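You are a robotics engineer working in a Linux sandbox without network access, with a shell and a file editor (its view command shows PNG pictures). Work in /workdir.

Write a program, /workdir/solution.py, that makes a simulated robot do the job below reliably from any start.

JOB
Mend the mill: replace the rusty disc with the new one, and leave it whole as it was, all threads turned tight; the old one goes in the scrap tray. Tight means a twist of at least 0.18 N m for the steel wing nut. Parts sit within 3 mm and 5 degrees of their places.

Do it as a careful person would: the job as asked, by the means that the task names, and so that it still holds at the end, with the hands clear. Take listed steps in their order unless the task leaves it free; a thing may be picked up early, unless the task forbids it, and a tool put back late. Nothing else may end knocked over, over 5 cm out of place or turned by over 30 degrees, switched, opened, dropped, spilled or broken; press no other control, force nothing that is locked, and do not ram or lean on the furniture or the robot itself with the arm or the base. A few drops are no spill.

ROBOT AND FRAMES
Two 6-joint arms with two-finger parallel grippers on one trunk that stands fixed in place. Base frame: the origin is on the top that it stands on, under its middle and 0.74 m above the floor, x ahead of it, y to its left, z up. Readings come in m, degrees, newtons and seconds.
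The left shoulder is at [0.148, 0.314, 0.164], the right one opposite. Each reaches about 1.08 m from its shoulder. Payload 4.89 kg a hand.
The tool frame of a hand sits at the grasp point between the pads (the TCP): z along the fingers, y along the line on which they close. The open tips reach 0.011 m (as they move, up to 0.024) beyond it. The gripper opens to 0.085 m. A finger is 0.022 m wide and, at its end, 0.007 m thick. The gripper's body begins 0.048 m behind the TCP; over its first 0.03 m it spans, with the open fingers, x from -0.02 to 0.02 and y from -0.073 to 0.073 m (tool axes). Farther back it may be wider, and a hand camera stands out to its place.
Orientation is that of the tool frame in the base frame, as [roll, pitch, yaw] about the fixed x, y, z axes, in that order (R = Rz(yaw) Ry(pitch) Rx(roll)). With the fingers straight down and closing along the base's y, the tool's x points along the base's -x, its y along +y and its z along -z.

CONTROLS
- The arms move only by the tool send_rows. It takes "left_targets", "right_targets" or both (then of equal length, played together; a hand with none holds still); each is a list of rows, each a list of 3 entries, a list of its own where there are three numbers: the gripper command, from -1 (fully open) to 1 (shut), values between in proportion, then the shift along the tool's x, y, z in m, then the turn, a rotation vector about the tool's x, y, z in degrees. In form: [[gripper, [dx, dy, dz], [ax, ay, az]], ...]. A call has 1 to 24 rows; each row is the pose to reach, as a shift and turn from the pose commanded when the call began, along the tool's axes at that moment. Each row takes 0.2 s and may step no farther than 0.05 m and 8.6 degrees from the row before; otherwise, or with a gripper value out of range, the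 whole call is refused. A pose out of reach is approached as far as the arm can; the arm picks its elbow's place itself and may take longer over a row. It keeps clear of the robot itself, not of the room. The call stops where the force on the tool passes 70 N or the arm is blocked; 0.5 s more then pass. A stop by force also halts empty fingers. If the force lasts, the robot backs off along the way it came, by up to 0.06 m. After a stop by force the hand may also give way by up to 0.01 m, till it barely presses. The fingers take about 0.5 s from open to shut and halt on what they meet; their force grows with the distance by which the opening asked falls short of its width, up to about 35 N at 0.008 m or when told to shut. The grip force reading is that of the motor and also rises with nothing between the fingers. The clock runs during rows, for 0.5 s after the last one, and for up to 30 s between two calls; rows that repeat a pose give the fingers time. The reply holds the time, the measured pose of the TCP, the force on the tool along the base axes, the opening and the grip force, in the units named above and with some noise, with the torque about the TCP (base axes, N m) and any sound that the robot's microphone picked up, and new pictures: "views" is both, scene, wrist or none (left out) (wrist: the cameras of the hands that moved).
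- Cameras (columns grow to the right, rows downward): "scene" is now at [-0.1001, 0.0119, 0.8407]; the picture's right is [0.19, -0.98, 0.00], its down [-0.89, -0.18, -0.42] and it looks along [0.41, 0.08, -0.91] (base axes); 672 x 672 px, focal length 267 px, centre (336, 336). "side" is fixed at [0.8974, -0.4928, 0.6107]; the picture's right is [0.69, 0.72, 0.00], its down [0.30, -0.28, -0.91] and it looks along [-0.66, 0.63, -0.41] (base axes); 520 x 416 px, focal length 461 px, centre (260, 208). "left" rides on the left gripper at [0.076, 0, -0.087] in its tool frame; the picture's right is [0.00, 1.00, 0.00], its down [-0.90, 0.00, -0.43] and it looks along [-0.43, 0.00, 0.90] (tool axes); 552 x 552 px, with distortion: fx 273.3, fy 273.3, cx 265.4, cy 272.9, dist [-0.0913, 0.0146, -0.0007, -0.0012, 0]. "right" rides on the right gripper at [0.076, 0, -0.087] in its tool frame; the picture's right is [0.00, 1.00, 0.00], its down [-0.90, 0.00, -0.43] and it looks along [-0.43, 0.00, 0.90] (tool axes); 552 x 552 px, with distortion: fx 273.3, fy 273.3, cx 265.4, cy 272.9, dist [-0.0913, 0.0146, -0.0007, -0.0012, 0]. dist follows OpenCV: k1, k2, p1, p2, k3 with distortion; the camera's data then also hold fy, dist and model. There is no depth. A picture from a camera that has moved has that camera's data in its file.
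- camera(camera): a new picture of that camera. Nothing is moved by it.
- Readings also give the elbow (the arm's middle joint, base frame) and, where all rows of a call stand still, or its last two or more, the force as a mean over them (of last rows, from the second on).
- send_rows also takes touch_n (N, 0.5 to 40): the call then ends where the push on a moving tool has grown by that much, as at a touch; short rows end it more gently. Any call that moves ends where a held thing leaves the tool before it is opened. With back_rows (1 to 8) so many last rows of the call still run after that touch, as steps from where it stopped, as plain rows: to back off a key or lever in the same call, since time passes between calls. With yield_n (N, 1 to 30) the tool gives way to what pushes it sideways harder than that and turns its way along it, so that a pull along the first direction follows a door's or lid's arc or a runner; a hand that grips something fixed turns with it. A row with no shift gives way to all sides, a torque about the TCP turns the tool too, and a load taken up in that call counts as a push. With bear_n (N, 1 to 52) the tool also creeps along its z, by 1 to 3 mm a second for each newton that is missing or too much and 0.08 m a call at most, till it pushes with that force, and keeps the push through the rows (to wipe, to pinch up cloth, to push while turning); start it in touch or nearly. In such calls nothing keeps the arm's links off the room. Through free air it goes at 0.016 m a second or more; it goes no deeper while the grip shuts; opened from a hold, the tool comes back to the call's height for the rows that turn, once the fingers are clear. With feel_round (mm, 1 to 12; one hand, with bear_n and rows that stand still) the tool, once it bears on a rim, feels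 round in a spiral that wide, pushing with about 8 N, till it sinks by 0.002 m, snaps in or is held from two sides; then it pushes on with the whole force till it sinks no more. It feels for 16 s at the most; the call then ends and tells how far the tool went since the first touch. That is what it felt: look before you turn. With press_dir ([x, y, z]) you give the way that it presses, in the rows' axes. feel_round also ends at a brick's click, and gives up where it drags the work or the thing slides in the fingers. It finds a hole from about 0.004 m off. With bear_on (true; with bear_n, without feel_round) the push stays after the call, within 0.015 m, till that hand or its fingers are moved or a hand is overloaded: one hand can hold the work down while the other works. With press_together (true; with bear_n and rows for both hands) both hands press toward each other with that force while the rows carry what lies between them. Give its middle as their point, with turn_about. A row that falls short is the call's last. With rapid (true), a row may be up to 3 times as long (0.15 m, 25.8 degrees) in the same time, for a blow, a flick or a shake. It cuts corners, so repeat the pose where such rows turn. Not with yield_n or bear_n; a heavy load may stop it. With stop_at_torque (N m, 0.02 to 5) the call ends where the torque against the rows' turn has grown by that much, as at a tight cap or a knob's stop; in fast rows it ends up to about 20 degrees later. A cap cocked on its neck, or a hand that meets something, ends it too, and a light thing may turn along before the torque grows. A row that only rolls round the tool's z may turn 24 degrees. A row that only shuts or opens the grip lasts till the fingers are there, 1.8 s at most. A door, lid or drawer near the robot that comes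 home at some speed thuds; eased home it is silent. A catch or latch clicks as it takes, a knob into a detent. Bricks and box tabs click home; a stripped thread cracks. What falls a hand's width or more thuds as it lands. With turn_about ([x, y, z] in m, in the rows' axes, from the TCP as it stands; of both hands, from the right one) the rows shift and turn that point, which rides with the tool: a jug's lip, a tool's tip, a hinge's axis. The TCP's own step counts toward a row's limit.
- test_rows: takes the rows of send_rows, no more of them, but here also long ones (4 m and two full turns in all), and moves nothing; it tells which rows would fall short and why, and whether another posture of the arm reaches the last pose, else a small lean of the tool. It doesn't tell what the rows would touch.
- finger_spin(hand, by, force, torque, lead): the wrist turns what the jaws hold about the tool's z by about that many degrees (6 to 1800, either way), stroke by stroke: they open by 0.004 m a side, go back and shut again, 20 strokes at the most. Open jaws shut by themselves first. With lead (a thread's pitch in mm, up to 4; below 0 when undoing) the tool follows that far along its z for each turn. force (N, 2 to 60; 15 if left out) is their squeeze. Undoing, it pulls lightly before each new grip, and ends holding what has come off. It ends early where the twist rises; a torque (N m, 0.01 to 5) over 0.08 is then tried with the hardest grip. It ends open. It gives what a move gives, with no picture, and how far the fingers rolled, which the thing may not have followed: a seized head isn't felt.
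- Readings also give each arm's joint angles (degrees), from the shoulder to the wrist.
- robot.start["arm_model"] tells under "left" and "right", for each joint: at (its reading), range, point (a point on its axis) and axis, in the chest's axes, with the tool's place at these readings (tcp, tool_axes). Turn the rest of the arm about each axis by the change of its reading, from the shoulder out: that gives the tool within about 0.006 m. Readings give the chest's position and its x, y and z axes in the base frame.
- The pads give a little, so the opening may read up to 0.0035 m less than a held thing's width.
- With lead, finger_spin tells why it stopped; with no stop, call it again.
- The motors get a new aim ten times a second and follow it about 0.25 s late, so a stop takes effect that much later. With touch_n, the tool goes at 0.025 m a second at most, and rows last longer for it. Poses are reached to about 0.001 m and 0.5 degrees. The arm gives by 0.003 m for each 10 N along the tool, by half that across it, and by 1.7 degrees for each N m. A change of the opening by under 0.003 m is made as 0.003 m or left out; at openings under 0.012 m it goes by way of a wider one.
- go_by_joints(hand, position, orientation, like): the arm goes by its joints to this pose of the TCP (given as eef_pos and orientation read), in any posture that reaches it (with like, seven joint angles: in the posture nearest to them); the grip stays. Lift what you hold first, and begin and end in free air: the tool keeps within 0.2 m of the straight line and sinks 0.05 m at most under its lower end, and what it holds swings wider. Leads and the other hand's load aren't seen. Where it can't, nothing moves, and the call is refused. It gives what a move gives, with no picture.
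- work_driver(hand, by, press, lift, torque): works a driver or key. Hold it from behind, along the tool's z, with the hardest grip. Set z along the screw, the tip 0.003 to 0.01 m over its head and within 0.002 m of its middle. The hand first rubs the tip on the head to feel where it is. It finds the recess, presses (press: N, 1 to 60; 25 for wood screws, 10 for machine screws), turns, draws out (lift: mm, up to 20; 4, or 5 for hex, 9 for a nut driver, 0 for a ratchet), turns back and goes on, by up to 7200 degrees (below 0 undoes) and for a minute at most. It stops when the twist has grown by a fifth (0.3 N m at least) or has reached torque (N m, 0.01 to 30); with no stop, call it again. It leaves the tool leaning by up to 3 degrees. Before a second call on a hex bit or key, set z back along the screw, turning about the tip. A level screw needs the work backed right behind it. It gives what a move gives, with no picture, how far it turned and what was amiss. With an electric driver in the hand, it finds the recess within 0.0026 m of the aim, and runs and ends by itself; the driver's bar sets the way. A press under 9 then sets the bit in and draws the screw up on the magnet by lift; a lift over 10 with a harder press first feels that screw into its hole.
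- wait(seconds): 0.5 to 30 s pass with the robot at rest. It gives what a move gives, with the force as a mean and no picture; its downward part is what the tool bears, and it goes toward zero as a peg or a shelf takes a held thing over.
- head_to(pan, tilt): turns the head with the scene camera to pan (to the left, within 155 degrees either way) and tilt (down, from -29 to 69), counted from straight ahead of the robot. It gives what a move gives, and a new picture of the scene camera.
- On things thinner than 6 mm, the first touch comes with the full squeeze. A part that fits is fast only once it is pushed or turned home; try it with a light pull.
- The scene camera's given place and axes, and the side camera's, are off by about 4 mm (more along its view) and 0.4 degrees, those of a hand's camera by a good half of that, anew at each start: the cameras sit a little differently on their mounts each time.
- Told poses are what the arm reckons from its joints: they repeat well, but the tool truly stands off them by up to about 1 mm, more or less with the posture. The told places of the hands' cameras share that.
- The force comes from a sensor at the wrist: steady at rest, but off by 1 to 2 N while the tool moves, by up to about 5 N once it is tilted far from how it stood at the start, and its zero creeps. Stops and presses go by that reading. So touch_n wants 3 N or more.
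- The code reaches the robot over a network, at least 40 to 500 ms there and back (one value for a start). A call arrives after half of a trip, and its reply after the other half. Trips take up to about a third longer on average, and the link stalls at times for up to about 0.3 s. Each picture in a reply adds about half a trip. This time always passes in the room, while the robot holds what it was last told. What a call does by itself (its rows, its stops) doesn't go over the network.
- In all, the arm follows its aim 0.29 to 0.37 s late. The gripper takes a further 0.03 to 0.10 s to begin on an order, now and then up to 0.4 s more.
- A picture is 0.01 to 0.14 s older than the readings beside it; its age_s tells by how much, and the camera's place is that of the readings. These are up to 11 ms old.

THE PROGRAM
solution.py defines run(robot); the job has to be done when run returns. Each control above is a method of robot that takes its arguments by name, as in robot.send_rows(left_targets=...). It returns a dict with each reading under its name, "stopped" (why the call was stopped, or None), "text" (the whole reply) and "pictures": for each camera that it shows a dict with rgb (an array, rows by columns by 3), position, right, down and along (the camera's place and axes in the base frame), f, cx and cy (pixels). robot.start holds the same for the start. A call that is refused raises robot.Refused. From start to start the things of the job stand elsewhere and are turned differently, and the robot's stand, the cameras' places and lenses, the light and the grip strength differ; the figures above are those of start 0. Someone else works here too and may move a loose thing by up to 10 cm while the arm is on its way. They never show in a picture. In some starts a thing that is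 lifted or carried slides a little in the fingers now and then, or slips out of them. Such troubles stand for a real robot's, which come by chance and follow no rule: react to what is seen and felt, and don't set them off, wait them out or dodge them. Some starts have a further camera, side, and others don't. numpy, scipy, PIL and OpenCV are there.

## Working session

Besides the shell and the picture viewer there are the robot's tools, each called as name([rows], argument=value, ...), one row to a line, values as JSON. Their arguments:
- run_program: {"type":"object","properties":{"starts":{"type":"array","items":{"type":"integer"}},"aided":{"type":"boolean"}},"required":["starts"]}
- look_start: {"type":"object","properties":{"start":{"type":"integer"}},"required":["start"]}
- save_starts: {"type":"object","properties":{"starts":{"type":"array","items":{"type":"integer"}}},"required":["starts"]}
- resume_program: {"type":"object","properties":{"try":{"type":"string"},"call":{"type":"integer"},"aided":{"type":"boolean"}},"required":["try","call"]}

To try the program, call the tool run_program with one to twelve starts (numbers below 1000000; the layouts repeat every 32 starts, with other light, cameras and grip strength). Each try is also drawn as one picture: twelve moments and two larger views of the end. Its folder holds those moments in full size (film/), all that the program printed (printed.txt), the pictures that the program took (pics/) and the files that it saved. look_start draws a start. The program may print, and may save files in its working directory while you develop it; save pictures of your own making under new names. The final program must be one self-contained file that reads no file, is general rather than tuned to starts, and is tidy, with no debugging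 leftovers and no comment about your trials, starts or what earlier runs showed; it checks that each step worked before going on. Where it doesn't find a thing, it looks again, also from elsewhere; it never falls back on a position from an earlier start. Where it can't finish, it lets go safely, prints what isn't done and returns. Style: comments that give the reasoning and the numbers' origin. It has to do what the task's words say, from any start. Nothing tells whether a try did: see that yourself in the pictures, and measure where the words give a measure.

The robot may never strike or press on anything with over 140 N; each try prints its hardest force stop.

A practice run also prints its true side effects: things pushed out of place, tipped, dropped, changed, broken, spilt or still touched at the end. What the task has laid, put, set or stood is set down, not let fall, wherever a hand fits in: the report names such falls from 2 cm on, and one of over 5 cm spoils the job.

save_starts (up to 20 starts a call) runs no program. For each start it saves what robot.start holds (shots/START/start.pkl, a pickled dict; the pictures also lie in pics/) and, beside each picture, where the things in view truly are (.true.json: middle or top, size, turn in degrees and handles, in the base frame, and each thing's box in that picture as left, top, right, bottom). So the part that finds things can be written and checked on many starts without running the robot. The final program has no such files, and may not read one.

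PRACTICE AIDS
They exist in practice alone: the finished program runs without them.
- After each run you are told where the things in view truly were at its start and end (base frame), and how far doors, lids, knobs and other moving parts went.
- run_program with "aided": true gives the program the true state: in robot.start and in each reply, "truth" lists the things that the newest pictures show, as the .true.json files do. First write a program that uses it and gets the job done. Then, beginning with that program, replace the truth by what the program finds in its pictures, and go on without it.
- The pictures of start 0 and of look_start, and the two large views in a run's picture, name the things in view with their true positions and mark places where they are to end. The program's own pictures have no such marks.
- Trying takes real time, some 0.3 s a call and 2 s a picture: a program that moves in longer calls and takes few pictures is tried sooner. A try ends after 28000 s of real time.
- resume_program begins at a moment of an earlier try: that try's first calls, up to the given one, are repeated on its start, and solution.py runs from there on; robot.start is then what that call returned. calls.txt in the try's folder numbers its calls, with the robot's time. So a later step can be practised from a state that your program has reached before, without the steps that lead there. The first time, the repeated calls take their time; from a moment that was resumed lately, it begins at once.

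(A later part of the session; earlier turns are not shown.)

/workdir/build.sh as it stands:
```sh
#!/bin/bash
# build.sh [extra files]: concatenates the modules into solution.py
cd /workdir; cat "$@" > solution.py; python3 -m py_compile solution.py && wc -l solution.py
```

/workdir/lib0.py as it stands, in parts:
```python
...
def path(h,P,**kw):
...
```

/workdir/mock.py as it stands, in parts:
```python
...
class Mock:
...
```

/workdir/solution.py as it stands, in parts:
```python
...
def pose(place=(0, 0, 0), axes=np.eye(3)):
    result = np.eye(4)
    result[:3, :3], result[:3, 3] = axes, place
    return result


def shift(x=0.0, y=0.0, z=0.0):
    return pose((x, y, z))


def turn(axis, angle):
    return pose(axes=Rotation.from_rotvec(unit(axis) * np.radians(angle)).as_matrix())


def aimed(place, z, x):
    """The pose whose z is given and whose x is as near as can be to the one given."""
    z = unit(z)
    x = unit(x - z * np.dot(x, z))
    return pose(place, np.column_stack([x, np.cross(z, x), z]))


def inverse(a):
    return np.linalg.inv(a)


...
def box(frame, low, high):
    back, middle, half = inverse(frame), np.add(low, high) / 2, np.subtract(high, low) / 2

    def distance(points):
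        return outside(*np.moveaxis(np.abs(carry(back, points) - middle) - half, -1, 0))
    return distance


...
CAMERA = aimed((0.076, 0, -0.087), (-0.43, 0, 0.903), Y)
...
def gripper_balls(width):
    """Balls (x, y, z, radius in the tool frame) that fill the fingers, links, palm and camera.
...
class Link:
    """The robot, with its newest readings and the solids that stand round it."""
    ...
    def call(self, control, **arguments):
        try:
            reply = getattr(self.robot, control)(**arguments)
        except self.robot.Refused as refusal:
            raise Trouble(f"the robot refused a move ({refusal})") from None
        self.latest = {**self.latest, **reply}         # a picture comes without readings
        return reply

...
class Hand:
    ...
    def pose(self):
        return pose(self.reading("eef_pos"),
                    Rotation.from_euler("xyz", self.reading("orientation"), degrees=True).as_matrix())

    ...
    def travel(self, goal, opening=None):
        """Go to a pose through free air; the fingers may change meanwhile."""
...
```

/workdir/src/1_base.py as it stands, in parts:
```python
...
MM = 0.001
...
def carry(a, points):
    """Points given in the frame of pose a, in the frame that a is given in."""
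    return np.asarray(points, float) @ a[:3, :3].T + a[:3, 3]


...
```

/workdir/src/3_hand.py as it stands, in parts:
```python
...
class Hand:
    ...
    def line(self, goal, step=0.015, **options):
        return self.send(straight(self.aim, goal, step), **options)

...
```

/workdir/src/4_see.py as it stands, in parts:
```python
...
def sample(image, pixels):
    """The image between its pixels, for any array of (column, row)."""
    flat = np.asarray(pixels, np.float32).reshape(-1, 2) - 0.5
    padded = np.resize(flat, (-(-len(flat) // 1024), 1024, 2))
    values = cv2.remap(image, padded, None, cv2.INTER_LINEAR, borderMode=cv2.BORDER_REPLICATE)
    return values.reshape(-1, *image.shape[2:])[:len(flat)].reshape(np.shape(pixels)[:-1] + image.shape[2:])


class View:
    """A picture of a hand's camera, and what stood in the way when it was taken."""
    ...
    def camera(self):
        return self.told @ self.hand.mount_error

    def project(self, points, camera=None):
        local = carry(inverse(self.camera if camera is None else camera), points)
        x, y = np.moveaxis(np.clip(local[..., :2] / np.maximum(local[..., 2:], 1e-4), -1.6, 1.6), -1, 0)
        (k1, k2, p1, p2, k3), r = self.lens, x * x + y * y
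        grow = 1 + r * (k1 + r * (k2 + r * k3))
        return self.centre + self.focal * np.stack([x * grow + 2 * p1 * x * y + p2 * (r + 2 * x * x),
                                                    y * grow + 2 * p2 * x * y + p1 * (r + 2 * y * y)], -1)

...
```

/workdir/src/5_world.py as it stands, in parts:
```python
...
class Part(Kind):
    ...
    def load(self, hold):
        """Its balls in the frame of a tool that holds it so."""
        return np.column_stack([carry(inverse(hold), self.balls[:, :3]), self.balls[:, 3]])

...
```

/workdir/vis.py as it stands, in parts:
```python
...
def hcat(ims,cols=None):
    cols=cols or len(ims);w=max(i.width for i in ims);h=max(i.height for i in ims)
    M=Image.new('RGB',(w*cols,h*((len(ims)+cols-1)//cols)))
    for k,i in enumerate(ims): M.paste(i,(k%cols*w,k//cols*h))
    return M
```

View /tmp/s.png

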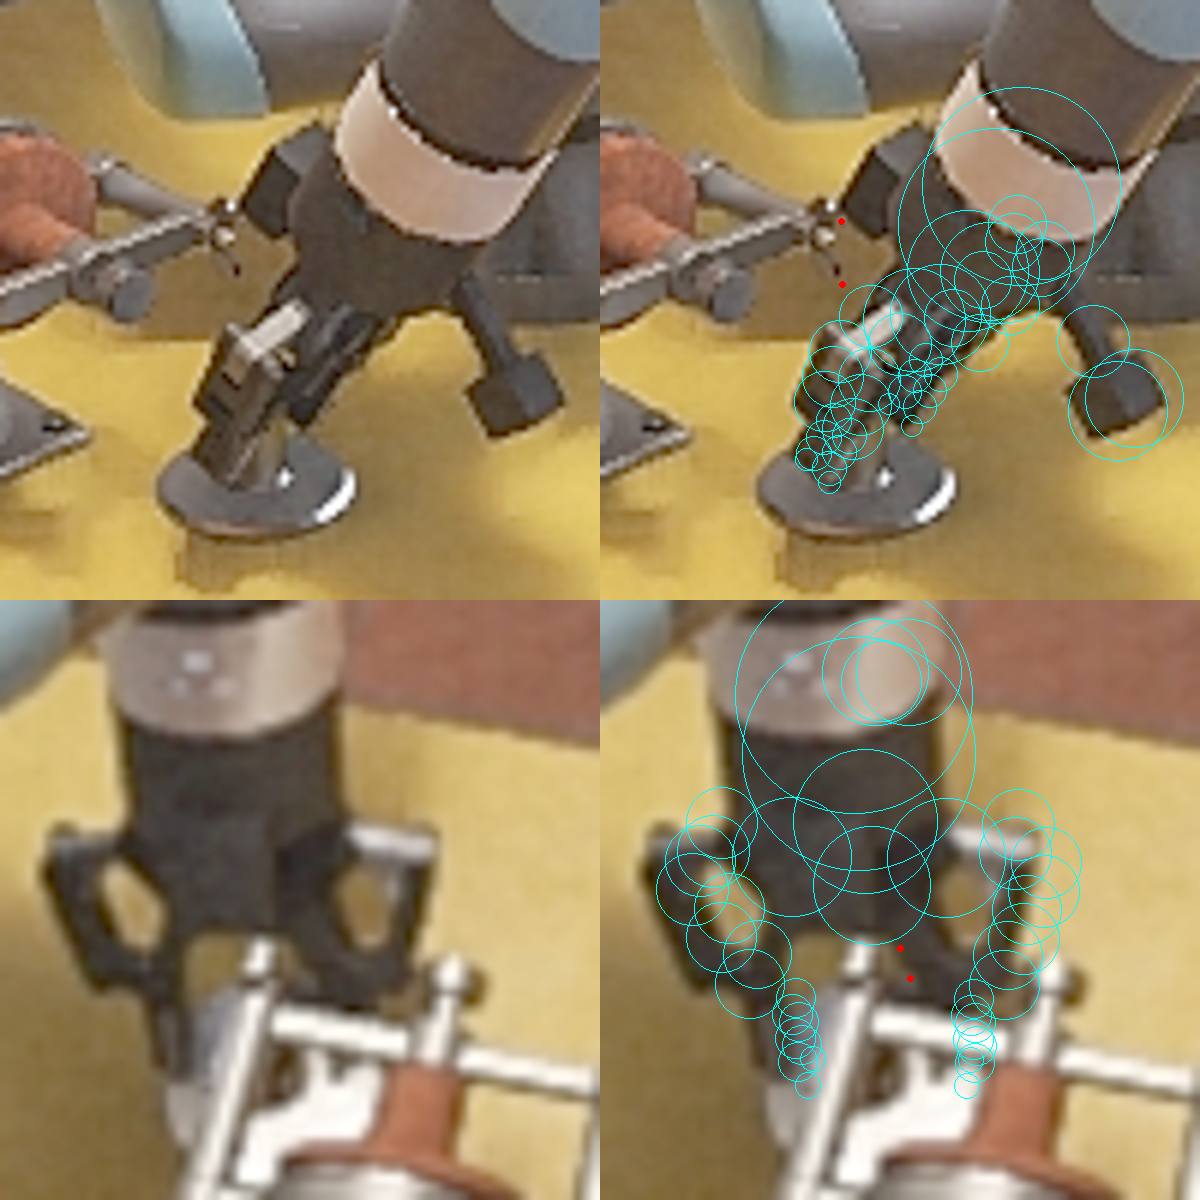

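```bash
cd /workdir
cat > x_blk.py <<'E'
def run(robot):
    import pickle
    link=Link(robot);out=[]
    for name in ('left','right'):
        h=link.hands[name];o=h.other;s=1 if name=='left' else -1
        P=np.array([.5,s*.12,.45])
        h.travel(aimed(P,-Z,-X))
        o.travel(aimed(P+(0,-s*.26,.09),s*Y,Z)@turn(Y,25.5)@inverse(pose(CAMERA[:3,3]))@shift(z=-.0))
        for yaw in (0,45,90):
            h.travel(aimed(P,-Z,-X)@turn(Z,s*yaw))
            d=link.call('camera',camera=o.name);out.append((name,yaw,h.pose,d['pictures'][o.name]))
        o.travel(aimed((.45,-s*.45,.45),-Z,-X))
    pickle.dump(out,open('blk.pk','wb'))
E
./build.sh src/[1-3]*.py x_blk.py && python3 - <<'E'
import mock
ns={};exec(open('/workdir/solution.py').read(),ns)
m=mock.Mock(3,ns);m.camera=lambda camera:{'pictures':{camera:0}}
import os;os.chdir('/tmp');ns['run'](m);print('ok',m.t)
E
```

```text
607 solution.pyTraceback (most recent call last):
  File "<stdin>", line 4, in <module>
  File "<string>", line 601, in run
  File "<string>", line 580, in travel
NoRoom: no free way was found for the left arm
```

```bash
cd /workdir && cat > x_blk.py <<'E'
def run(robot):
    import pickle
    link=Link(robot);out=[]
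    for name,s in (('left',1),('right',-1)):
        h=link.hands[name];o=h.other
        P=np.array([.5,s*.15,.42])
        for hh,y in ((h,s*.4),(o,-s*.4)): hh.travel(aimed((.5,y,.45),-Z,-X))
        h.travel(aimed(P,-Z,-X))
        for roll in (0,90,-90,180):
            C=aimed(P+(0,-s*.26,.09),s*Y,X)@turn(Z,roll)
            try: o.travel(C@inverse(CAMERA));break
            except NoRoom: pass
        else: print('no view');continue
        for yaw in (0,45,90,-45,-90):
            try: h.travel(aimed(P,-Z,-X)@turn(Z,yaw))
            except NoRoom: continue
            d=link.call('camera',camera=o.name);out.append((name,yaw,h.pose,d['pictures'][o.name]))
    pickle.dump(out,open('blk.pk','wb'));print(len(out))
E
./build.sh src/[1-3]*.py x_blk.py && python3 - <<'E'
import mock
ns={};exec(open('/workdir/solution.py').read(),ns)
m=mock.Mock(3,ns);m.camera=lambda camera:{'pictures':{camera:0}}
import os;os.chdir('/tmp');ns['run'](m);print('ok',m.t)
E
```

```text
612 solution.py
10
ok 52.999999999999986
```

run_program(starts=[7], aided=true)

```text
start 7: the program crashed; ended at 9 s after 10 calls; force stops 1, the hardest at 96 N; side effects: none; picture: runs/036_start7/film.png
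truly, at the start (base frame, m): new disc middle [0.175, -0.233, 0.021], turned -48.0 degrees; mill yoke middle [0.092, 0.0, 0.124], turned 180.0 degrees; steel wing nut middle [0.066, -0.06, 0.125], turned 177.0 degrees; steel wing nut middle [0.066, 0.06, 0.125], turned 177.0 degrees; rusty disc middle [0.108, 0.0, 0.124], turned 0.0 degrees; nix scrap top [0.063, 0.211, 0.004], turned -77.0 degrees; leaflet middle [0.355, 0.242, 0.133], turned -105.0 degrees; hand mill crank middle [0.315, -0.001, 0.053], turned to 0.0 degrees (shut 0.0, open 360.0)
truly, at the end (base frame, m): new disc middle [0.175, -0.233, 0.021], turned -48.0 degrees; mill yoke middle [0.092, 0.0, 0.124], turned 180.0 degrees; steel wing nut middle [0.066, -0.06, 0.125], turned 177.0 degrees; steel wing nut middle [0.066, 0.06, 0.125], turned 177.0 degrees; rusty disc middle [0.108, 0.0, 0.124], turned 0.0 degrees; nix scrap top [0.063, 0.211, 0.004], turned -77.0 degrees; leaflet middle [0.355, 0.242, 0.133], turned -105.0 degrees; hand mill crank middle [0.315, -0.001, 0.053], turned to 0.0 degrees (shut 0.0, open 360.0)
truly, parts that move: hand mill crank turns from 0 (shut) to 360 (open) degrees: 0 at the start, 0 to 0 on the way, 0 at the end
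Traceback (most recent call last):
  File "solution.py", line 605, in run
    try: o.travel(C@inverse(CAMERA));break
         ~~~~~~~~^^^^^^^^^^^^^^^^^^^
  File "solution.py", line 578, in travel
    self.send(poses)
    ~~~~~~~~~^^^^^^^
  File "solution.py", line 537, in send
    raise Trouble(why)
<run_path>.Trouble: stopped in row 8 (right hand): the force on the tool passed its limit at 96 N (the readings are from after the stop); the commanded pose is now the measured one
```

```bash
cd /workdir && sed -i 's/link=Link(robot);out=\[\]/link=Link(robot);out=[];link.things["w"]=[lambda p:.58-p[...,0],lambda p:.63-p[...,1],box(pose(),(-.1,-.3,0),(1,.3,.3))]/; s/\[\.5,s\*\.15,\.42\]/[.36,s*.15,.42]/; s/(\.5,y,\.45)/(.42,y,.45)/' x_blk.py && ./build.sh src/[1-3]*.py x_blk.py && python3 - <<'E'
import mock
ns={};exec(open('/workdir/solution.py').read(),ns)
m=mock.Mock(7,ns);m.camera=lambda camera:{'pictures':{camera:0}}
import os;os.chdir('/tmp');ns['run'](m);print('ok',m.t)
E
```

```text
612 solution.pyTraceback (most recent call last):
  File "<stdin>", line 4, in <module>
  File "<string>", line 601, in run
  File "<string>", line 580, in travel
NoRoom: no free way was found for the left arm
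```

```bash
cd /workdir && sed -i 's/(\.42,y,\.45)/(.42,y*.8,.45)/; s/lambda p:.63-p\[...,1\]/lambda p:.7-p[...,1]/' x_blk.py && ./build.sh src/[1-3]*.py x_blk.py && python3 - <<'E'
import mock
ns={};exec(open('/workdir/solution.py').read(),ns)
for n in (19,3,13,7):
    m=mock.Mock(n,ns);m.camera=lambda camera:{'pictures':{camera:0}}
    import os;os.chdir('/tmp')
    try: ns['run'](m);print(n,'ok',m.t)
    except Exception as e: print(n,e)
E
```

```text
612 solution.py
19 no free way was found for the left arm
3 no free way was found for the left arm
13 no free way was found for the left arm
7 no free way was found for the left arm
```

```bash
cd /workdir && cat > x_blk.py <<'E'
def run(robot):
    import pickle
    link=Link(robot);out=[];link.things["w"]=[lambda p:.6-p[...,0],lambda p:.72-p[...,1],box(pose(),(-.1,-.3,0),(1,.5,.29))]
    h,o=link.hands['left'],link.hands['right']
    P=np.array([.4,.22,.42])
    o.travel(aimed((.42,-.25,.45),-Z,-X));h.travel(aimed(P,-Z,-X))
    for roll in (0,90,-90,180):
        C=aimed(P+(0,-.26,.09),Y,X)@turn(Z,roll)
        try: o.travel(C@inverse(CAMERA));break
        except NoRoom: pass
    for yaw in (0,45,90,-45,-90):
        try: h.travel(aimed(P,-Z,-X)@turn(Z,yaw))
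        except NoRoom: continue
        d=link.call('camera',camera=o.name);out.append((yaw,h.pose,d['pictures'][o.name]))
    pickle.dump(out,open('blk.pk','wb'));print(len(out))
E
./build.sh src/[1-3]*.py x_blk.py && python3 - <<'E'
import mock,traceback
ns={};exec(open('/workdir/solution.py').read(),ns)
for n in (19,3,13,7):
    m=mock.Mock(n,ns);m.camera=lambda camera:{'pictures':{camera:0}}
    import os;os.chdir('/tmp')
    try: ns['run'](m);print(n,'ok',m.t)
    except Exception as e: print(n,e,m.start['left_eef_pos'],m.start['right_eef_pos'])
E
```

```text
609 solution.py
19 no free way was found for the right arm [0.4387, 0.5609, 0.3909] [0.5131, -0.2821, 0.3906]
3 no free way was found for the right arm [0.4012, 0.4758, 0.4168] [0.4746, 0.014, 0.4108]
13 no free way was found for the right arm [0.3904, 0.5231, 0.4327] [0.5127, -0.2823, 0.4335]
7 no free way was found for the right arm [0.4565, 0.1303, 0.4088] [0.5133, -0.2819, 0.4092]
```

```bash
cd /workdir && sed -i 's/box(pose(),(-.1,-.3,0),(1,.5,.29))/box(pose(),(.3,-.1,0),(1,.6,.29)),box(pose(),(0,-.1,0),(1,.16,.25))/' x_blk.py && ./build.sh src/[1-3]*.py x_blk.py && python3 - <<'E'
import mock,traceback
ns={};exec(open('/workdir/solution.py').read(),ns)
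for n in (19,3,13,7):
    m=mock.Mock(n,ns);m.camera=lambda camera:{'pictures':{camera:0}}
    import os;os.chdir('/tmp')
    try: ns['run'](m);print(n,'ok',m.t)
    except Exception as e: print(n,e,m.start['left_eef_pos'],m.start['right_eef_pos'])
E
```

```text
609 solution.py
5
19 ok 22.400000000000002
5
3 ok 23.200000000000003
5
13 ok 22.400000000000002
5
7 ok 21.400000000000002
```

run_program(starts=[19], aided=true)

```text
start 19: the program ran to its end; ended at 27 s after 24 calls; force stops 0; side effects: none; picture: runs/037_start19/film.png
truly, at the start (base frame, m): new disc middle [0.024, -0.115, 0.021], turned 107.0 degrees; mill yoke middle [0.092, 0.05, 0.124], turned 180.0 degrees; steel wing nut middle [0.066, -0.01, 0.125], turned 177.0 degrees; steel wing nut middle [0.066, 0.11, 0.125], turned 177.0 degrees; rusty disc middle [0.108, 0.05, 0.124], turned 0.0 degrees; nix scrap top [0.066, 0.153, 0.004], turned -81.0 degrees; leaflet middle [0.372, 0.379, 0.133], turned -97.0 degrees
truly, at the end (base frame, m): new disc middle [0.024, -0.115, 0.021], turned 107.0 degrees; mill yoke middle [0.092, 0.05, 0.124], turned 180.0 degrees; steel wing nut middle [0.066, -0.01, 0.125], turned 177.0 degrees; steel wing nut middle [0.066, 0.11, 0.125], turned 177.0 degrees; rusty disc middle [0.108, 0.05, 0.124], turned 0.0 degrees; nix scrap top [0.066, 0.153, 0.004], turned -81.0 degrees; leaflet middle [0.372, 0.379, 0.133], turned -97.0 degrees; hand mill crank middle [0.315, 0.049, 0.053], turned to 0.0 degrees (shut 0.0, open 360.0)
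truly, parts that move: hand mill crank turns from 0 (shut) to 360 (open) degrees: 0 at the start, 0 to 0 on the way, 0 at the end
5
```

```bash
cd /workdir && cat > /tmp/o.py <<'E'
import sys,pickle;sys.path.insert(0,'/workdir')
from h import *
D=pickle.load(open('runs/037_start19/blk.pk','rb'));ims=[]
for yaw,T,pic in D:
    if yaw not in(0,90,-90): continue
    v=View(types.SimpleNamespace(mount_error=np.eye(4)),pic,None,{});loc=carry(inverse(T),v.camera[:3,3]);print(yaw,loc*1e3)
    g=np.arange(-110,110,.5);zz=np.arange(-190,30,.5)
    if yaw==0: P=np.stack(np.broadcast_arrays(g[None,:],np.sign(loc[1])*12,zz[:,None]),-1)
    else: P=np.stack(np.broadcast_arrays(np.sign(loc[0])*55,g[None,:],zz[:,None]),-1)
    I=Image.fromarray(sample(pic['rgb'],v.project(carry(T,P*MM)))).point(lambda v:255*(v/255)**.5);d=ImageDraw.Draw(I)
    for x in range(-100,101,20): d.line([(x+110)*2,0,(x+110)*2,8],fill=(0,255,255));d.text(((x+110)*2-8,10),str(x),fill=(0,255,255))
    for z in range(-180,21,20): d.line([0,(z+190)*2,440,(z+190)*2],fill=(0,160,160));d.text((2,(z+190)*2),str(z),fill=(0,255,255))
    ims.append(I)
vis.hcat(ims,3).save('/tmp/s.png')
E
python3 /tmp/o.py
```

```text
0 [   0.14 -260.4   -91.  ]
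90 [-260.      1.13  -91.01]
-90 [260.26  -0.64 -90.45]
```

View /tmp/s.png

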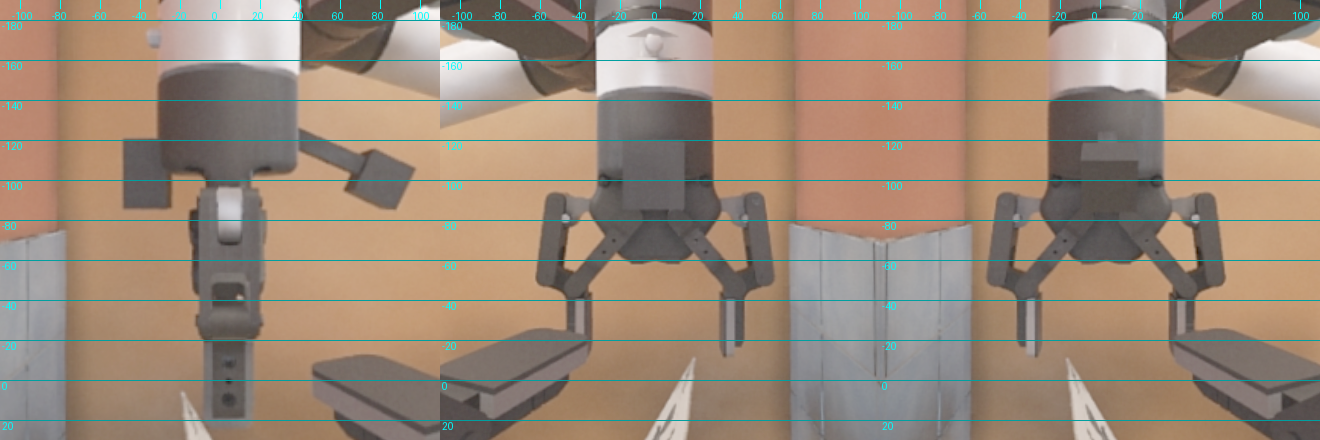

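```bash
cd /workdir && wc -l src/*.py && cat build.sh
```

```text
  111 src/1_base.py
  280 src/2_arm.py
  203 src/3_hand.py
  228 src/4_see.py
  190 src/5_world.py
  275 src/6_eyes.py
  483 src/7_job.py
 1770 total
#!/bin/bash
# build.sh [extra files]: concatenates the modules into solution.py
cd /workdir; cat "$@" > solution.py; python3 -m py_compile solution.py && wc -l solution.py
```

```bash
cd /workdir && cat src/1_base.py src/2_arm.py
```

```text
from contextlib import suppress
from functools import partial, reduce
from itertools import chain, product

import cv2
import numpy as np
from scipy import ndimage
from scipy.spatial import ConvexHull
from scipy.spatial.transform import Rotation

# Lengths are in metres and angles in degrees; a pose is a 4 x 4 matrix.
MM = 0.001
X, Y, Z = np.eye(3)


class Trouble(Exception):
    """A step went wrong; the text says how. A new look and a new try may mend it."""


class NoRoom(Trouble):
    """No pose or way keeps clear of everything. Nothing has moved."""


# ---------------------------------------------------------------- geometry

def norm(v):
    return np.sqrt(np.einsum("...i,...i->...", v, v))


def unit(v):
    v = np.asarray(v, float)
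    return v / np.maximum(norm(v), 1e-12)[..., None]


def pose(place=(0, 0, 0), axes=np.eye(3)):
    result = np.eye(4)
    result[:3, :3], result[:3, 3] = axes, place
    return result


def shift(x=0.0, y=0.0, z=0.0):
    return pose((x, y, z))


def turn(axis, angle):
    return pose(axes=Rotation.from_rotvec(unit(axis) * np.radians(angle)).as_matrix())


def aimed(place, z, x):
    """The pose whose z is given and whose x is as near as can be to the one given."""
    z = unit(z)
    x = unit(x - z * np.dot(x, z))
    return pose(place, np.column_stack([x, np.cross(z, x), z]))


def inverse(a):
    return np.linalg.inv(a)


def carry(a, points):
    """Points given in the frame of pose a, in the frame that a is given in."""
    return np.asarray(points, float) @ a[:3, :3].T + a[:3, 3]


def twist(a):
    """The rotation vector of a pose, or of each of many."""
    return np.degrees(Rotation.from_matrix(a[..., :3, :3]).as_rotvec())


def straight(a, b, step, angle=8.0):
    """Evenly spaced poses on the straight way from a (left out) to b."""
    move, spin = b[:3, 3] - a[:3, 3], twist(inverse(a) @ b)
    count = int(max(1, np.ceil(norm(move) / step), np.ceil(norm(spin) / angle)))
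    return [pose(move * t) @ a @ turn(spin, norm(spin) * t) for t in np.arange(1, count + 1) / count]


# A solid is a function that gives the signed distance of points from it.

def capsule(a, b, radius):
    a, way = np.asarray(a, float), np.subtract(b, a)

    def distance(points):
        off = points - a
        part = np.clip(off @ way / max(way @ way, 1e-12), 0, 1)
        return norm(off - part[..., None] * way) - radius
    return distance


def outside(*beyond):
    """Distance from a body, given how far points lie beyond each of its square-set faces."""
    return np.sqrt(sum(np.maximum(b, 0) ** 2 for b in beyond)) + np.minimum(reduce(np.maximum, beyond), 0)


def cylinder(a, b, radius):
    middle, axis, half = np.add(a, b) / 2, unit(np.subtract(b, a)), norm(np.subtract(b, a)) / 2

    def distance(points):
        off = points - middle
        along = off @ axis
        return outside(np.abs(along) - half, norm(off - along[..., None] * axis) - radius)
    return distance


def box(frame, low, high):
    back, middle, half = inverse(frame), np.add(low, high) / 2, np.subtract(high, low) / 2

    def distance(points):
        return outside(*np.moveaxis(np.abs(carry(back, points) - middle) - half, -1, 0))
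    return distance


# ---------------------------------------------------------------- the robot's shape

FULL_WIDTH = 0.085
# The hand camera in the tool frame (data sheet): x is the picture's right, z the view.
CAMERA = aimed((0.076, 0, -0.087), (-0.43, 0, 0.903), Y)
# The controller refuses poses that bring the arm near the rest of the robot or near its own
# limbs; by the post it treats the gripper like a rod 0.1 m thick (all probed with test_rows).
BODY_GAP, OWN_GAP = 0.005, 0.025
GUARD = np.array([(0, 0, z, 0.049) for z in (-0.06, -0.085, -0.11)])


def tip_reach(width):
    """How far the finger tips stand beyond the TCP: they swing on a parallelogram."""
    return np.interp(width, (0, 0.026, 0.043, 0.064, 0.085), (0.0242, 0.0242, 0.0223, 0.0181, 0.0111))


def gripper_balls(width):
    """Balls (x, y, z, radius in the tool frame) that fill the fingers, links, palm and camera.

    The outline is that of the data sheet, refined with side views of one hand from the other.
    """
    half, tip = width / 2 / MM, tip_reach(width) / MM
    joint, knee = np.array([half + 19, tip - 52]), np.array([53 + half * 0.24, -62 - half * 0.4])
    balls = [(0, 0, -68, 20), (0, 0, -95, 24), (0, 0, -122, 38), (0, 0, -145, 38), (58, 0, -113, 14)]
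    for side in (-1, 1):
        balls += [(83, side * 6, -101, 19), (0, side * 26, -80, 20)]
        for x in (-1, 1):
            balls += [(x * 7, side * (half + 3.5), tip - 4, 4.5)]
            balls += [(x * 4.5, side * (half + 6.5), tip - back, 7) for back in (13, 24, 35)]
            balls += [(x * 8, side * y, z, 12) for y, z in (joint, (joint + knee) / 2, knee, (50, -88))]
    return np.array(balls) * MM


def post_solids():
    """The camera post, which is part of the robot: foot, plate, leaning pole and head."""
    return [cylinder((0, 0, 0), (0, 0, 0.08), 0.05),
            box(pose(), (-0.115, -0.026, 0.08), (0.075, 0.026, 0.10)),
            capsule((0, 0, 0.10), (-0.16, 0, 0.772), 0.015),
            capsule((-0.15, 0, 0.84), (-0.12, 0, 0.84), 0.12)]


def beads(a, b, radius):
    """A row of balls that stands in for a capsule."""
    return np.linspace([*a, radius], [*b, radius], int(2 + 2 * norm(np.subtract(b, a)) / radius))


def post_balls():
    """The post as it hides things from a camera."""
    return np.vstack([beads((0, 0, 0.01), (0, 0, 0.05), 0.055), beads((0, 0, 0.10), (-0.16, 0, 0.772), 0.021),
                      *(beads((-0.11, y, 0.09), (0.064, y, 0.09), 0.016) for y in (-0.015, 0.015))])


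class Arm:
    """Kinematics of one arm, for many postures at once.

    Both are the same six-joint arm with three parallel axes, the left one mirrored. Only
    the posture of the start is used (arm ahead, elbow up, wrist not flipped), so that every
    way can be sent as plain rows.
    """

    def __init__(self, start, name):
        model = start["arm_model"][name]
        real = [0, 1, 3, 4, 5, 6]                      # the third entry is no joint
        at = np.array(model["point"])[real] + start["chest position"]
        across = np.array(model["axis"][1])
        self.mirror = np.array([1.0, -np.sign(at[0, 1]), 1.0])
        self.shoulder = at[0]
        self.upper, self.fore = (norm(v - across * (v @ across)) for v in (at[2] - at[1], at[3] - at[2]))
        self.aside = abs((at[4] - at[0]) @ across)
        self.wrist = norm(at[5] - at[4]) / np.sqrt(2)  # the last point lies as far along the tool
        self.tool = norm(np.add(model["tcp"], start["chest position"]) - at[5]) + self.wrist
        self.limits = np.array(model["range"])[real] + [2, -2]
        self.limits[4] = 14, 166                       # away from the wrist's dead points
        self.limits[2] = 15, 157.5                     # the elbow neither stretched nor folded shut

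    def chain(self, joints):
        """Elbow, the three wrist points, the parallel axes' direction and the tool's pose."""
        q = np.radians(np.atleast_2d(joints)).T[..., None]
        ahead, across = np.cos(q[0]) * X + np.sin(q[0]) * Y, np.cos(q[0]) * Y - np.sin(q[0]) * X

        def leaning(angle):
            return np.sin(angle) * ahead + np.cos(angle) * Z
        link = leaning(q[1] + q[2] - q[3] + np.pi / 2)
        z = np.cos(q[4]) * across + np.sin(q[4]) * leaning(q[1] + q[2] - q[3] + np.pi)
        x = -np.cos(q[5]) * link - np.sin(q[5]) * np.cross(z, link)
        elbow = self.upper * leaning(q[1])
        first = elbow + self.fore * leaning(q[1] + q[2])
        second = first + self.aside * across
        third = second + self.wrist * link
        points = [self.shoulder + p * self.mirror for p in (elbow, first, second, third, third + self.tool * z)]
        x, z = x * self.mirror, z * self.mirror
        tool = np.tile(np.eye(4), (len(x), 1, 1))
        tool[:, :3] = np.stack([x, np.cross(z, x), z, points[4]], -1)
        return points[:4], across * self.mirror, tool

    def tools(self, joints):
        return self.chain(joints)[2]

    def solve(self, poses):
        """Joint angles for tool poses; NaN where there are none within the limits."""
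        poses = np.asarray(poses).reshape(-1, 4, 4)
        x, z = poses[:, :3, 0] * self.mirror, poses[:, :3, 2] * self.mirror
        third = (poses[:, :3, 3] - self.shoulder) * self.mirror - self.tool * z
        with np.errstate(invalid="ignore", divide="ignore"):
            q0 = np.arctan2(third[:, 1], third[:, 0]) - np.arcsin(self.aside / norm(third[:, :2]))
            ahead = np.column_stack([np.cos(q0), np.sin(q0), 0 * q0])
            across = np.cross(Z, ahead)
            link = unit(np.cross(z, across))
            second = third - self.wrist * link
            out, up = (second * ahead).sum(1), second[:, 2]
            q2 = np.arccos((out ** 2 + up ** 2 - self.upper ** 2 - self.fore ** 2) / (2 * self.upper * self.fore))
            q1 = np.arctan2(out, up) - np.arctan2(self.fore * np.sin(q2), self.upper + self.fore * np.cos(q2))
            q3 = q1 + q2 + np.pi / 2 - np.arctan2((link * ahead).sum(1), link[:, 2])
            q4 = np.arccos((z * across).sum(1))
            q5 = np.arctan2(-(x * np.cross(z, link)).sum(1), -(x * link).sum(1))
            middle = self.limits.mean(1)
            joints = (np.degrees(np.column_stack([q0, q1, q2, q3, q4, q5])) - middle + 180) % 360 - 180 + middle
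            joints[~((joints >= self.limits[:, 0]) & (joints <= self.limits[:, 1])).all(1)] = np.nan
        return joints

    def limbs(self, joints):
        """Capsules (end, end, radius) round the arm's housings and tubes, shoulder first."""
        (elbow, first, second, third), across, tool = self.chain(joints)
        link, z = unit(third - second), tool[:, :3, 2]
        return [(self.shoulder + 0.04 * across, self.shoulder + 0.155 * across, 0.063),
                (self.shoulder + 0.138 * across, elbow + 0.138 * across, 0.052),
                (elbow + 0.01 * across, elbow + 0.155 * across, 0.063),
                (elbow + 0.007 * across, first + 0.007 * across, 0.042),
                (first - 0.015 * across, second, 0.042),
                (second - 0.02 * link, third, 0.042),
                (third - 0.02 * z, third + 0.085 * z, 0.041)], tool

    def foot(self):
        return capsule(self.shoulder * (1, 1, 0), self.shoulder + 0.01 * Z, 0.07)

    def solids(self, joints, width):
        """The whole arm as an obstacle for the other one."""
        limbs, tool = self.limbs(joints)
        hand = [(carry(tool[0], (0, -0.045, -0.07)), carry(tool[0], (0, 0.045, -0.07)), 0.04),
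                (carry(tool[0], (0, 0, -0.13)), carry(tool[0], (0.083, 0, -0.101)), 0.035),
                (carry(tool[0], (0, -width / 2, 0)), carry(tool[0], (0, width / 2, 0)), 0.03)]
        return [self.foot()] + [capsule(a[0], b[0], r) for a, b, r in limbs] + [capsule(*c) for c in hand]

    def balls(self, joints, width):
        """The whole arm as it hides things from a camera; that camera's own case is left out."""
        limbs, tool = self.limbs(joints)
        hand = gripper_balls(width)
        hand = hand[hand[:, 0] < 0.05]
        return np.vstack([beads(self.shoulder * (1, 1, 0), self.shoulder + 0.04 * Z, 0.08),
                          *(beads(a[0], b[0], radius + 0.006) for a, b, radius in limbs),
                          np.column_stack([carry(tool[0], hand[:, :3]), hand[:, 3] + 0.002])])

    def room(self, joints, balls, body, things):
        """The least gap round the arm in each posture; -1 for postures that don't exist.

        balls ride on the tool, body holds the solids of the rest of the robot and things
        those of the room.
        """
        joints = np.atleast_2d(joints)
        gap, real = np.full(len(joints), -1.0), ~np.isnan(joints[:, 0])
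        if not real.any():
            return gap
        limbs, tool = self.limbs(joints[real])
        points, radii = [], []
        for (a, b, radius), count in zip(limbs, (3, 11, 4, 11, 5, 5, 5)):
            points.append(a[:, None] + (b - a)[:, None] * np.linspace(0, 1, count)[:, None])
            radii += [radius] * count
        balls = np.vstack([GUARD, balls])
        points.append(np.einsum("nij,kj->nki", tool[:, :3, :3], balls[:, :3]) + tool[:, None, :3, 3])
        hand = len(radii)
        wrist, guard = hand - 15, slice(hand, hand + len(GUARD))
        points, radii = np.concatenate(points, 1), np.r_[radii, balls[:, 3]]
        to_body, to_things = radii.copy(), radii.copy()
        to_body[:guard.stop] += BODY_GAP
        to_things[guard] = 0
        gaps = [(solid(points) - to_body).min(1) for solid in body]
        gaps += [(solid(points) - to_things).min(1) for solid in things]
        # Against its own limbs: wrist and hand can meet foot and upper arm, the hand the forearm too.
        own = [(self.foot()(points[:, wrist:]) - to_things[wrist:]).min(1)]
        for (a, b, radius), begin in zip(limbs, (wrist, wrist, hand, hand)):
            off, way = points[:, begin:] - a[:, None], (b - a)[:, None]
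            part = np.clip((off * way).sum(2) / (way * way).sum(2), 0, 1)
            own.append((norm(off - part[..., None] * way) - to_things[begin:]).min(1) - radius)
        gaps.append(3 * (np.min(own, 0) - OWN_GAP))    # OWN_GAP is a berth already: little more is wanted
        gap[real] = np.min(gaps, 0)
        return gap


# How far (m) the hand can move for a degree of each joint, roughly: for spacing the checks.
SWEEP = np.radians([0.6, 0.7, 0.55, 0.3, 0.26, 0.1])


def between(a, b, step=0.012):
    """Postures from a (left out) to b."""
    count = int(max(1, np.ceil(norm((b - a) * SWEEP) / step)))
    return a + (b - a) * (np.arange(1, count + 1) / count)[:, None]


def through(corners):
    return np.vstack([corners[:1]] + [between(a, b) for a, b in zip(corners, corners[1:])])


def grow_trees(start, goal, blocked, limits, random):
    """Corners of some free way: two trees of straight joint moves are grown towards each other."""
    def grow(tree, towards):
        index = int(np.argmin(norm((np.array([joints for joints, _ in tree]) - towards) * SWEEP)))
        way = between(tree[index][0], towards)
        bad = blocked(way)
        reach = int(np.argmax(bad)) - 2 if bad.any() else len(way)
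        if reach > 0:
            tree.append((way[reach - 1], index))
        return reach > 0, not bad.any()

    def branch(tree):
        way, index = [], len(tree) - 1
        while index is not None:
            joints, index = tree[index]
            way.append(joints)
        return way

    trees = [(start, None)], [(goal, None)]
    for count in range(300):
        one, other = trees[count % 2], trees[1 - count % 2]
        sample = start + (goal - start) * random.random() + random.normal(size=6) * (10 + count / 6)
        if grow(one, np.clip(sample, *limits.T))[0] and grow(other, one[-1][0])[1]:
            return branch(trees[0])[::-1] + branch(trees[1])[1:]
    return None


def plan(arm, start, goal, room, seed=0):
    """A list of postures from start to goal that keeps clear, or None.

    First tried are ways that rise at both ends and pass the pole on the arm's own side, then a
    search; at last the corners are cut.
    A wide berth is preferred, but near the ends no more is asked than the ends themselves have.
    """
    ends = np.array([start, goal])
    at_ends, random = room(ends) - 0.002, np.random.default_rng(seed)

    def blocked(way):
        near = at_ends + 0.15 * np.maximum(norm((way[:, None] - ends) * SWEEP) - 0.04, 0)
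        return room(way) < np.minimum(berth, near.min(1))

    def length(way):
        return norm(np.diff(way, axis=0) * SWEEP).sum()

    def leave(tool, height, aside):
        """Postures that take the tool up, before the pole, and over to the arm's own side of it."""
        side, poses = np.sign(arm.shoulder[1]), [shift(z=max(height - tool[2, 3], 0.01)) @ tool]
        if aside and side * tool[1, 3] < 0.05:
            poses.append(shift(x=max(0.1 - tool[0, 3], 0)) @ poses[-1])
            poses.append(shift(y=side * 0.08 - tool[1, 3]) @ poses[-1])
        if aside and side * tool[1, 3] < aside:
            poses.append(shift(y=side * aside - poses[-1][1, 3]) @ poses[-1])
        return [joints for joints in arm.solve(poses) if not np.isnan(joints[0])]

    first, last = arm.tools(ends)
    plain = [ends] + [[start, *leave(first, *how), *leave(last, *how)[::-1], goal]
                      for how in product((0.12, 0.2, 0.28, 0.36, 0.45), (0, 0.14, 0.24))]
    found = []
    for berth, search in ((0.03, seed), (0.018, seed), (0.018, True), (0.008, seed), (0.008, True)):
        if search:
            corners = grow_trees(start, goal, blocked, arm.limits, random)
        else:
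            corners = next((way for way in plain
                            if not any(blocked(through(way)[::step]).any() for step in (6, 1))), None)
        if corners is None:
            continue
        way = through(corners)
        for _ in range(60 if len(corners) > 2 else 0):
            i, j = np.sort(random.integers(len(way), size=2))
            cut = between(way[i], way[j])
            if length(np.vstack([way[i], cut])) < 0.98 * length(way[i:j + 1]) and not blocked(cut).any():
                way = np.vstack([way[:i + 1], cut, way[j + 1:]])
        found.append((length(way) - 10 * berth, way))
        if length(way) < 1.6 * length(ends) + 0.6:
            break
    return min(found, key=lambda entry: entry[0])[1] if found else None
```

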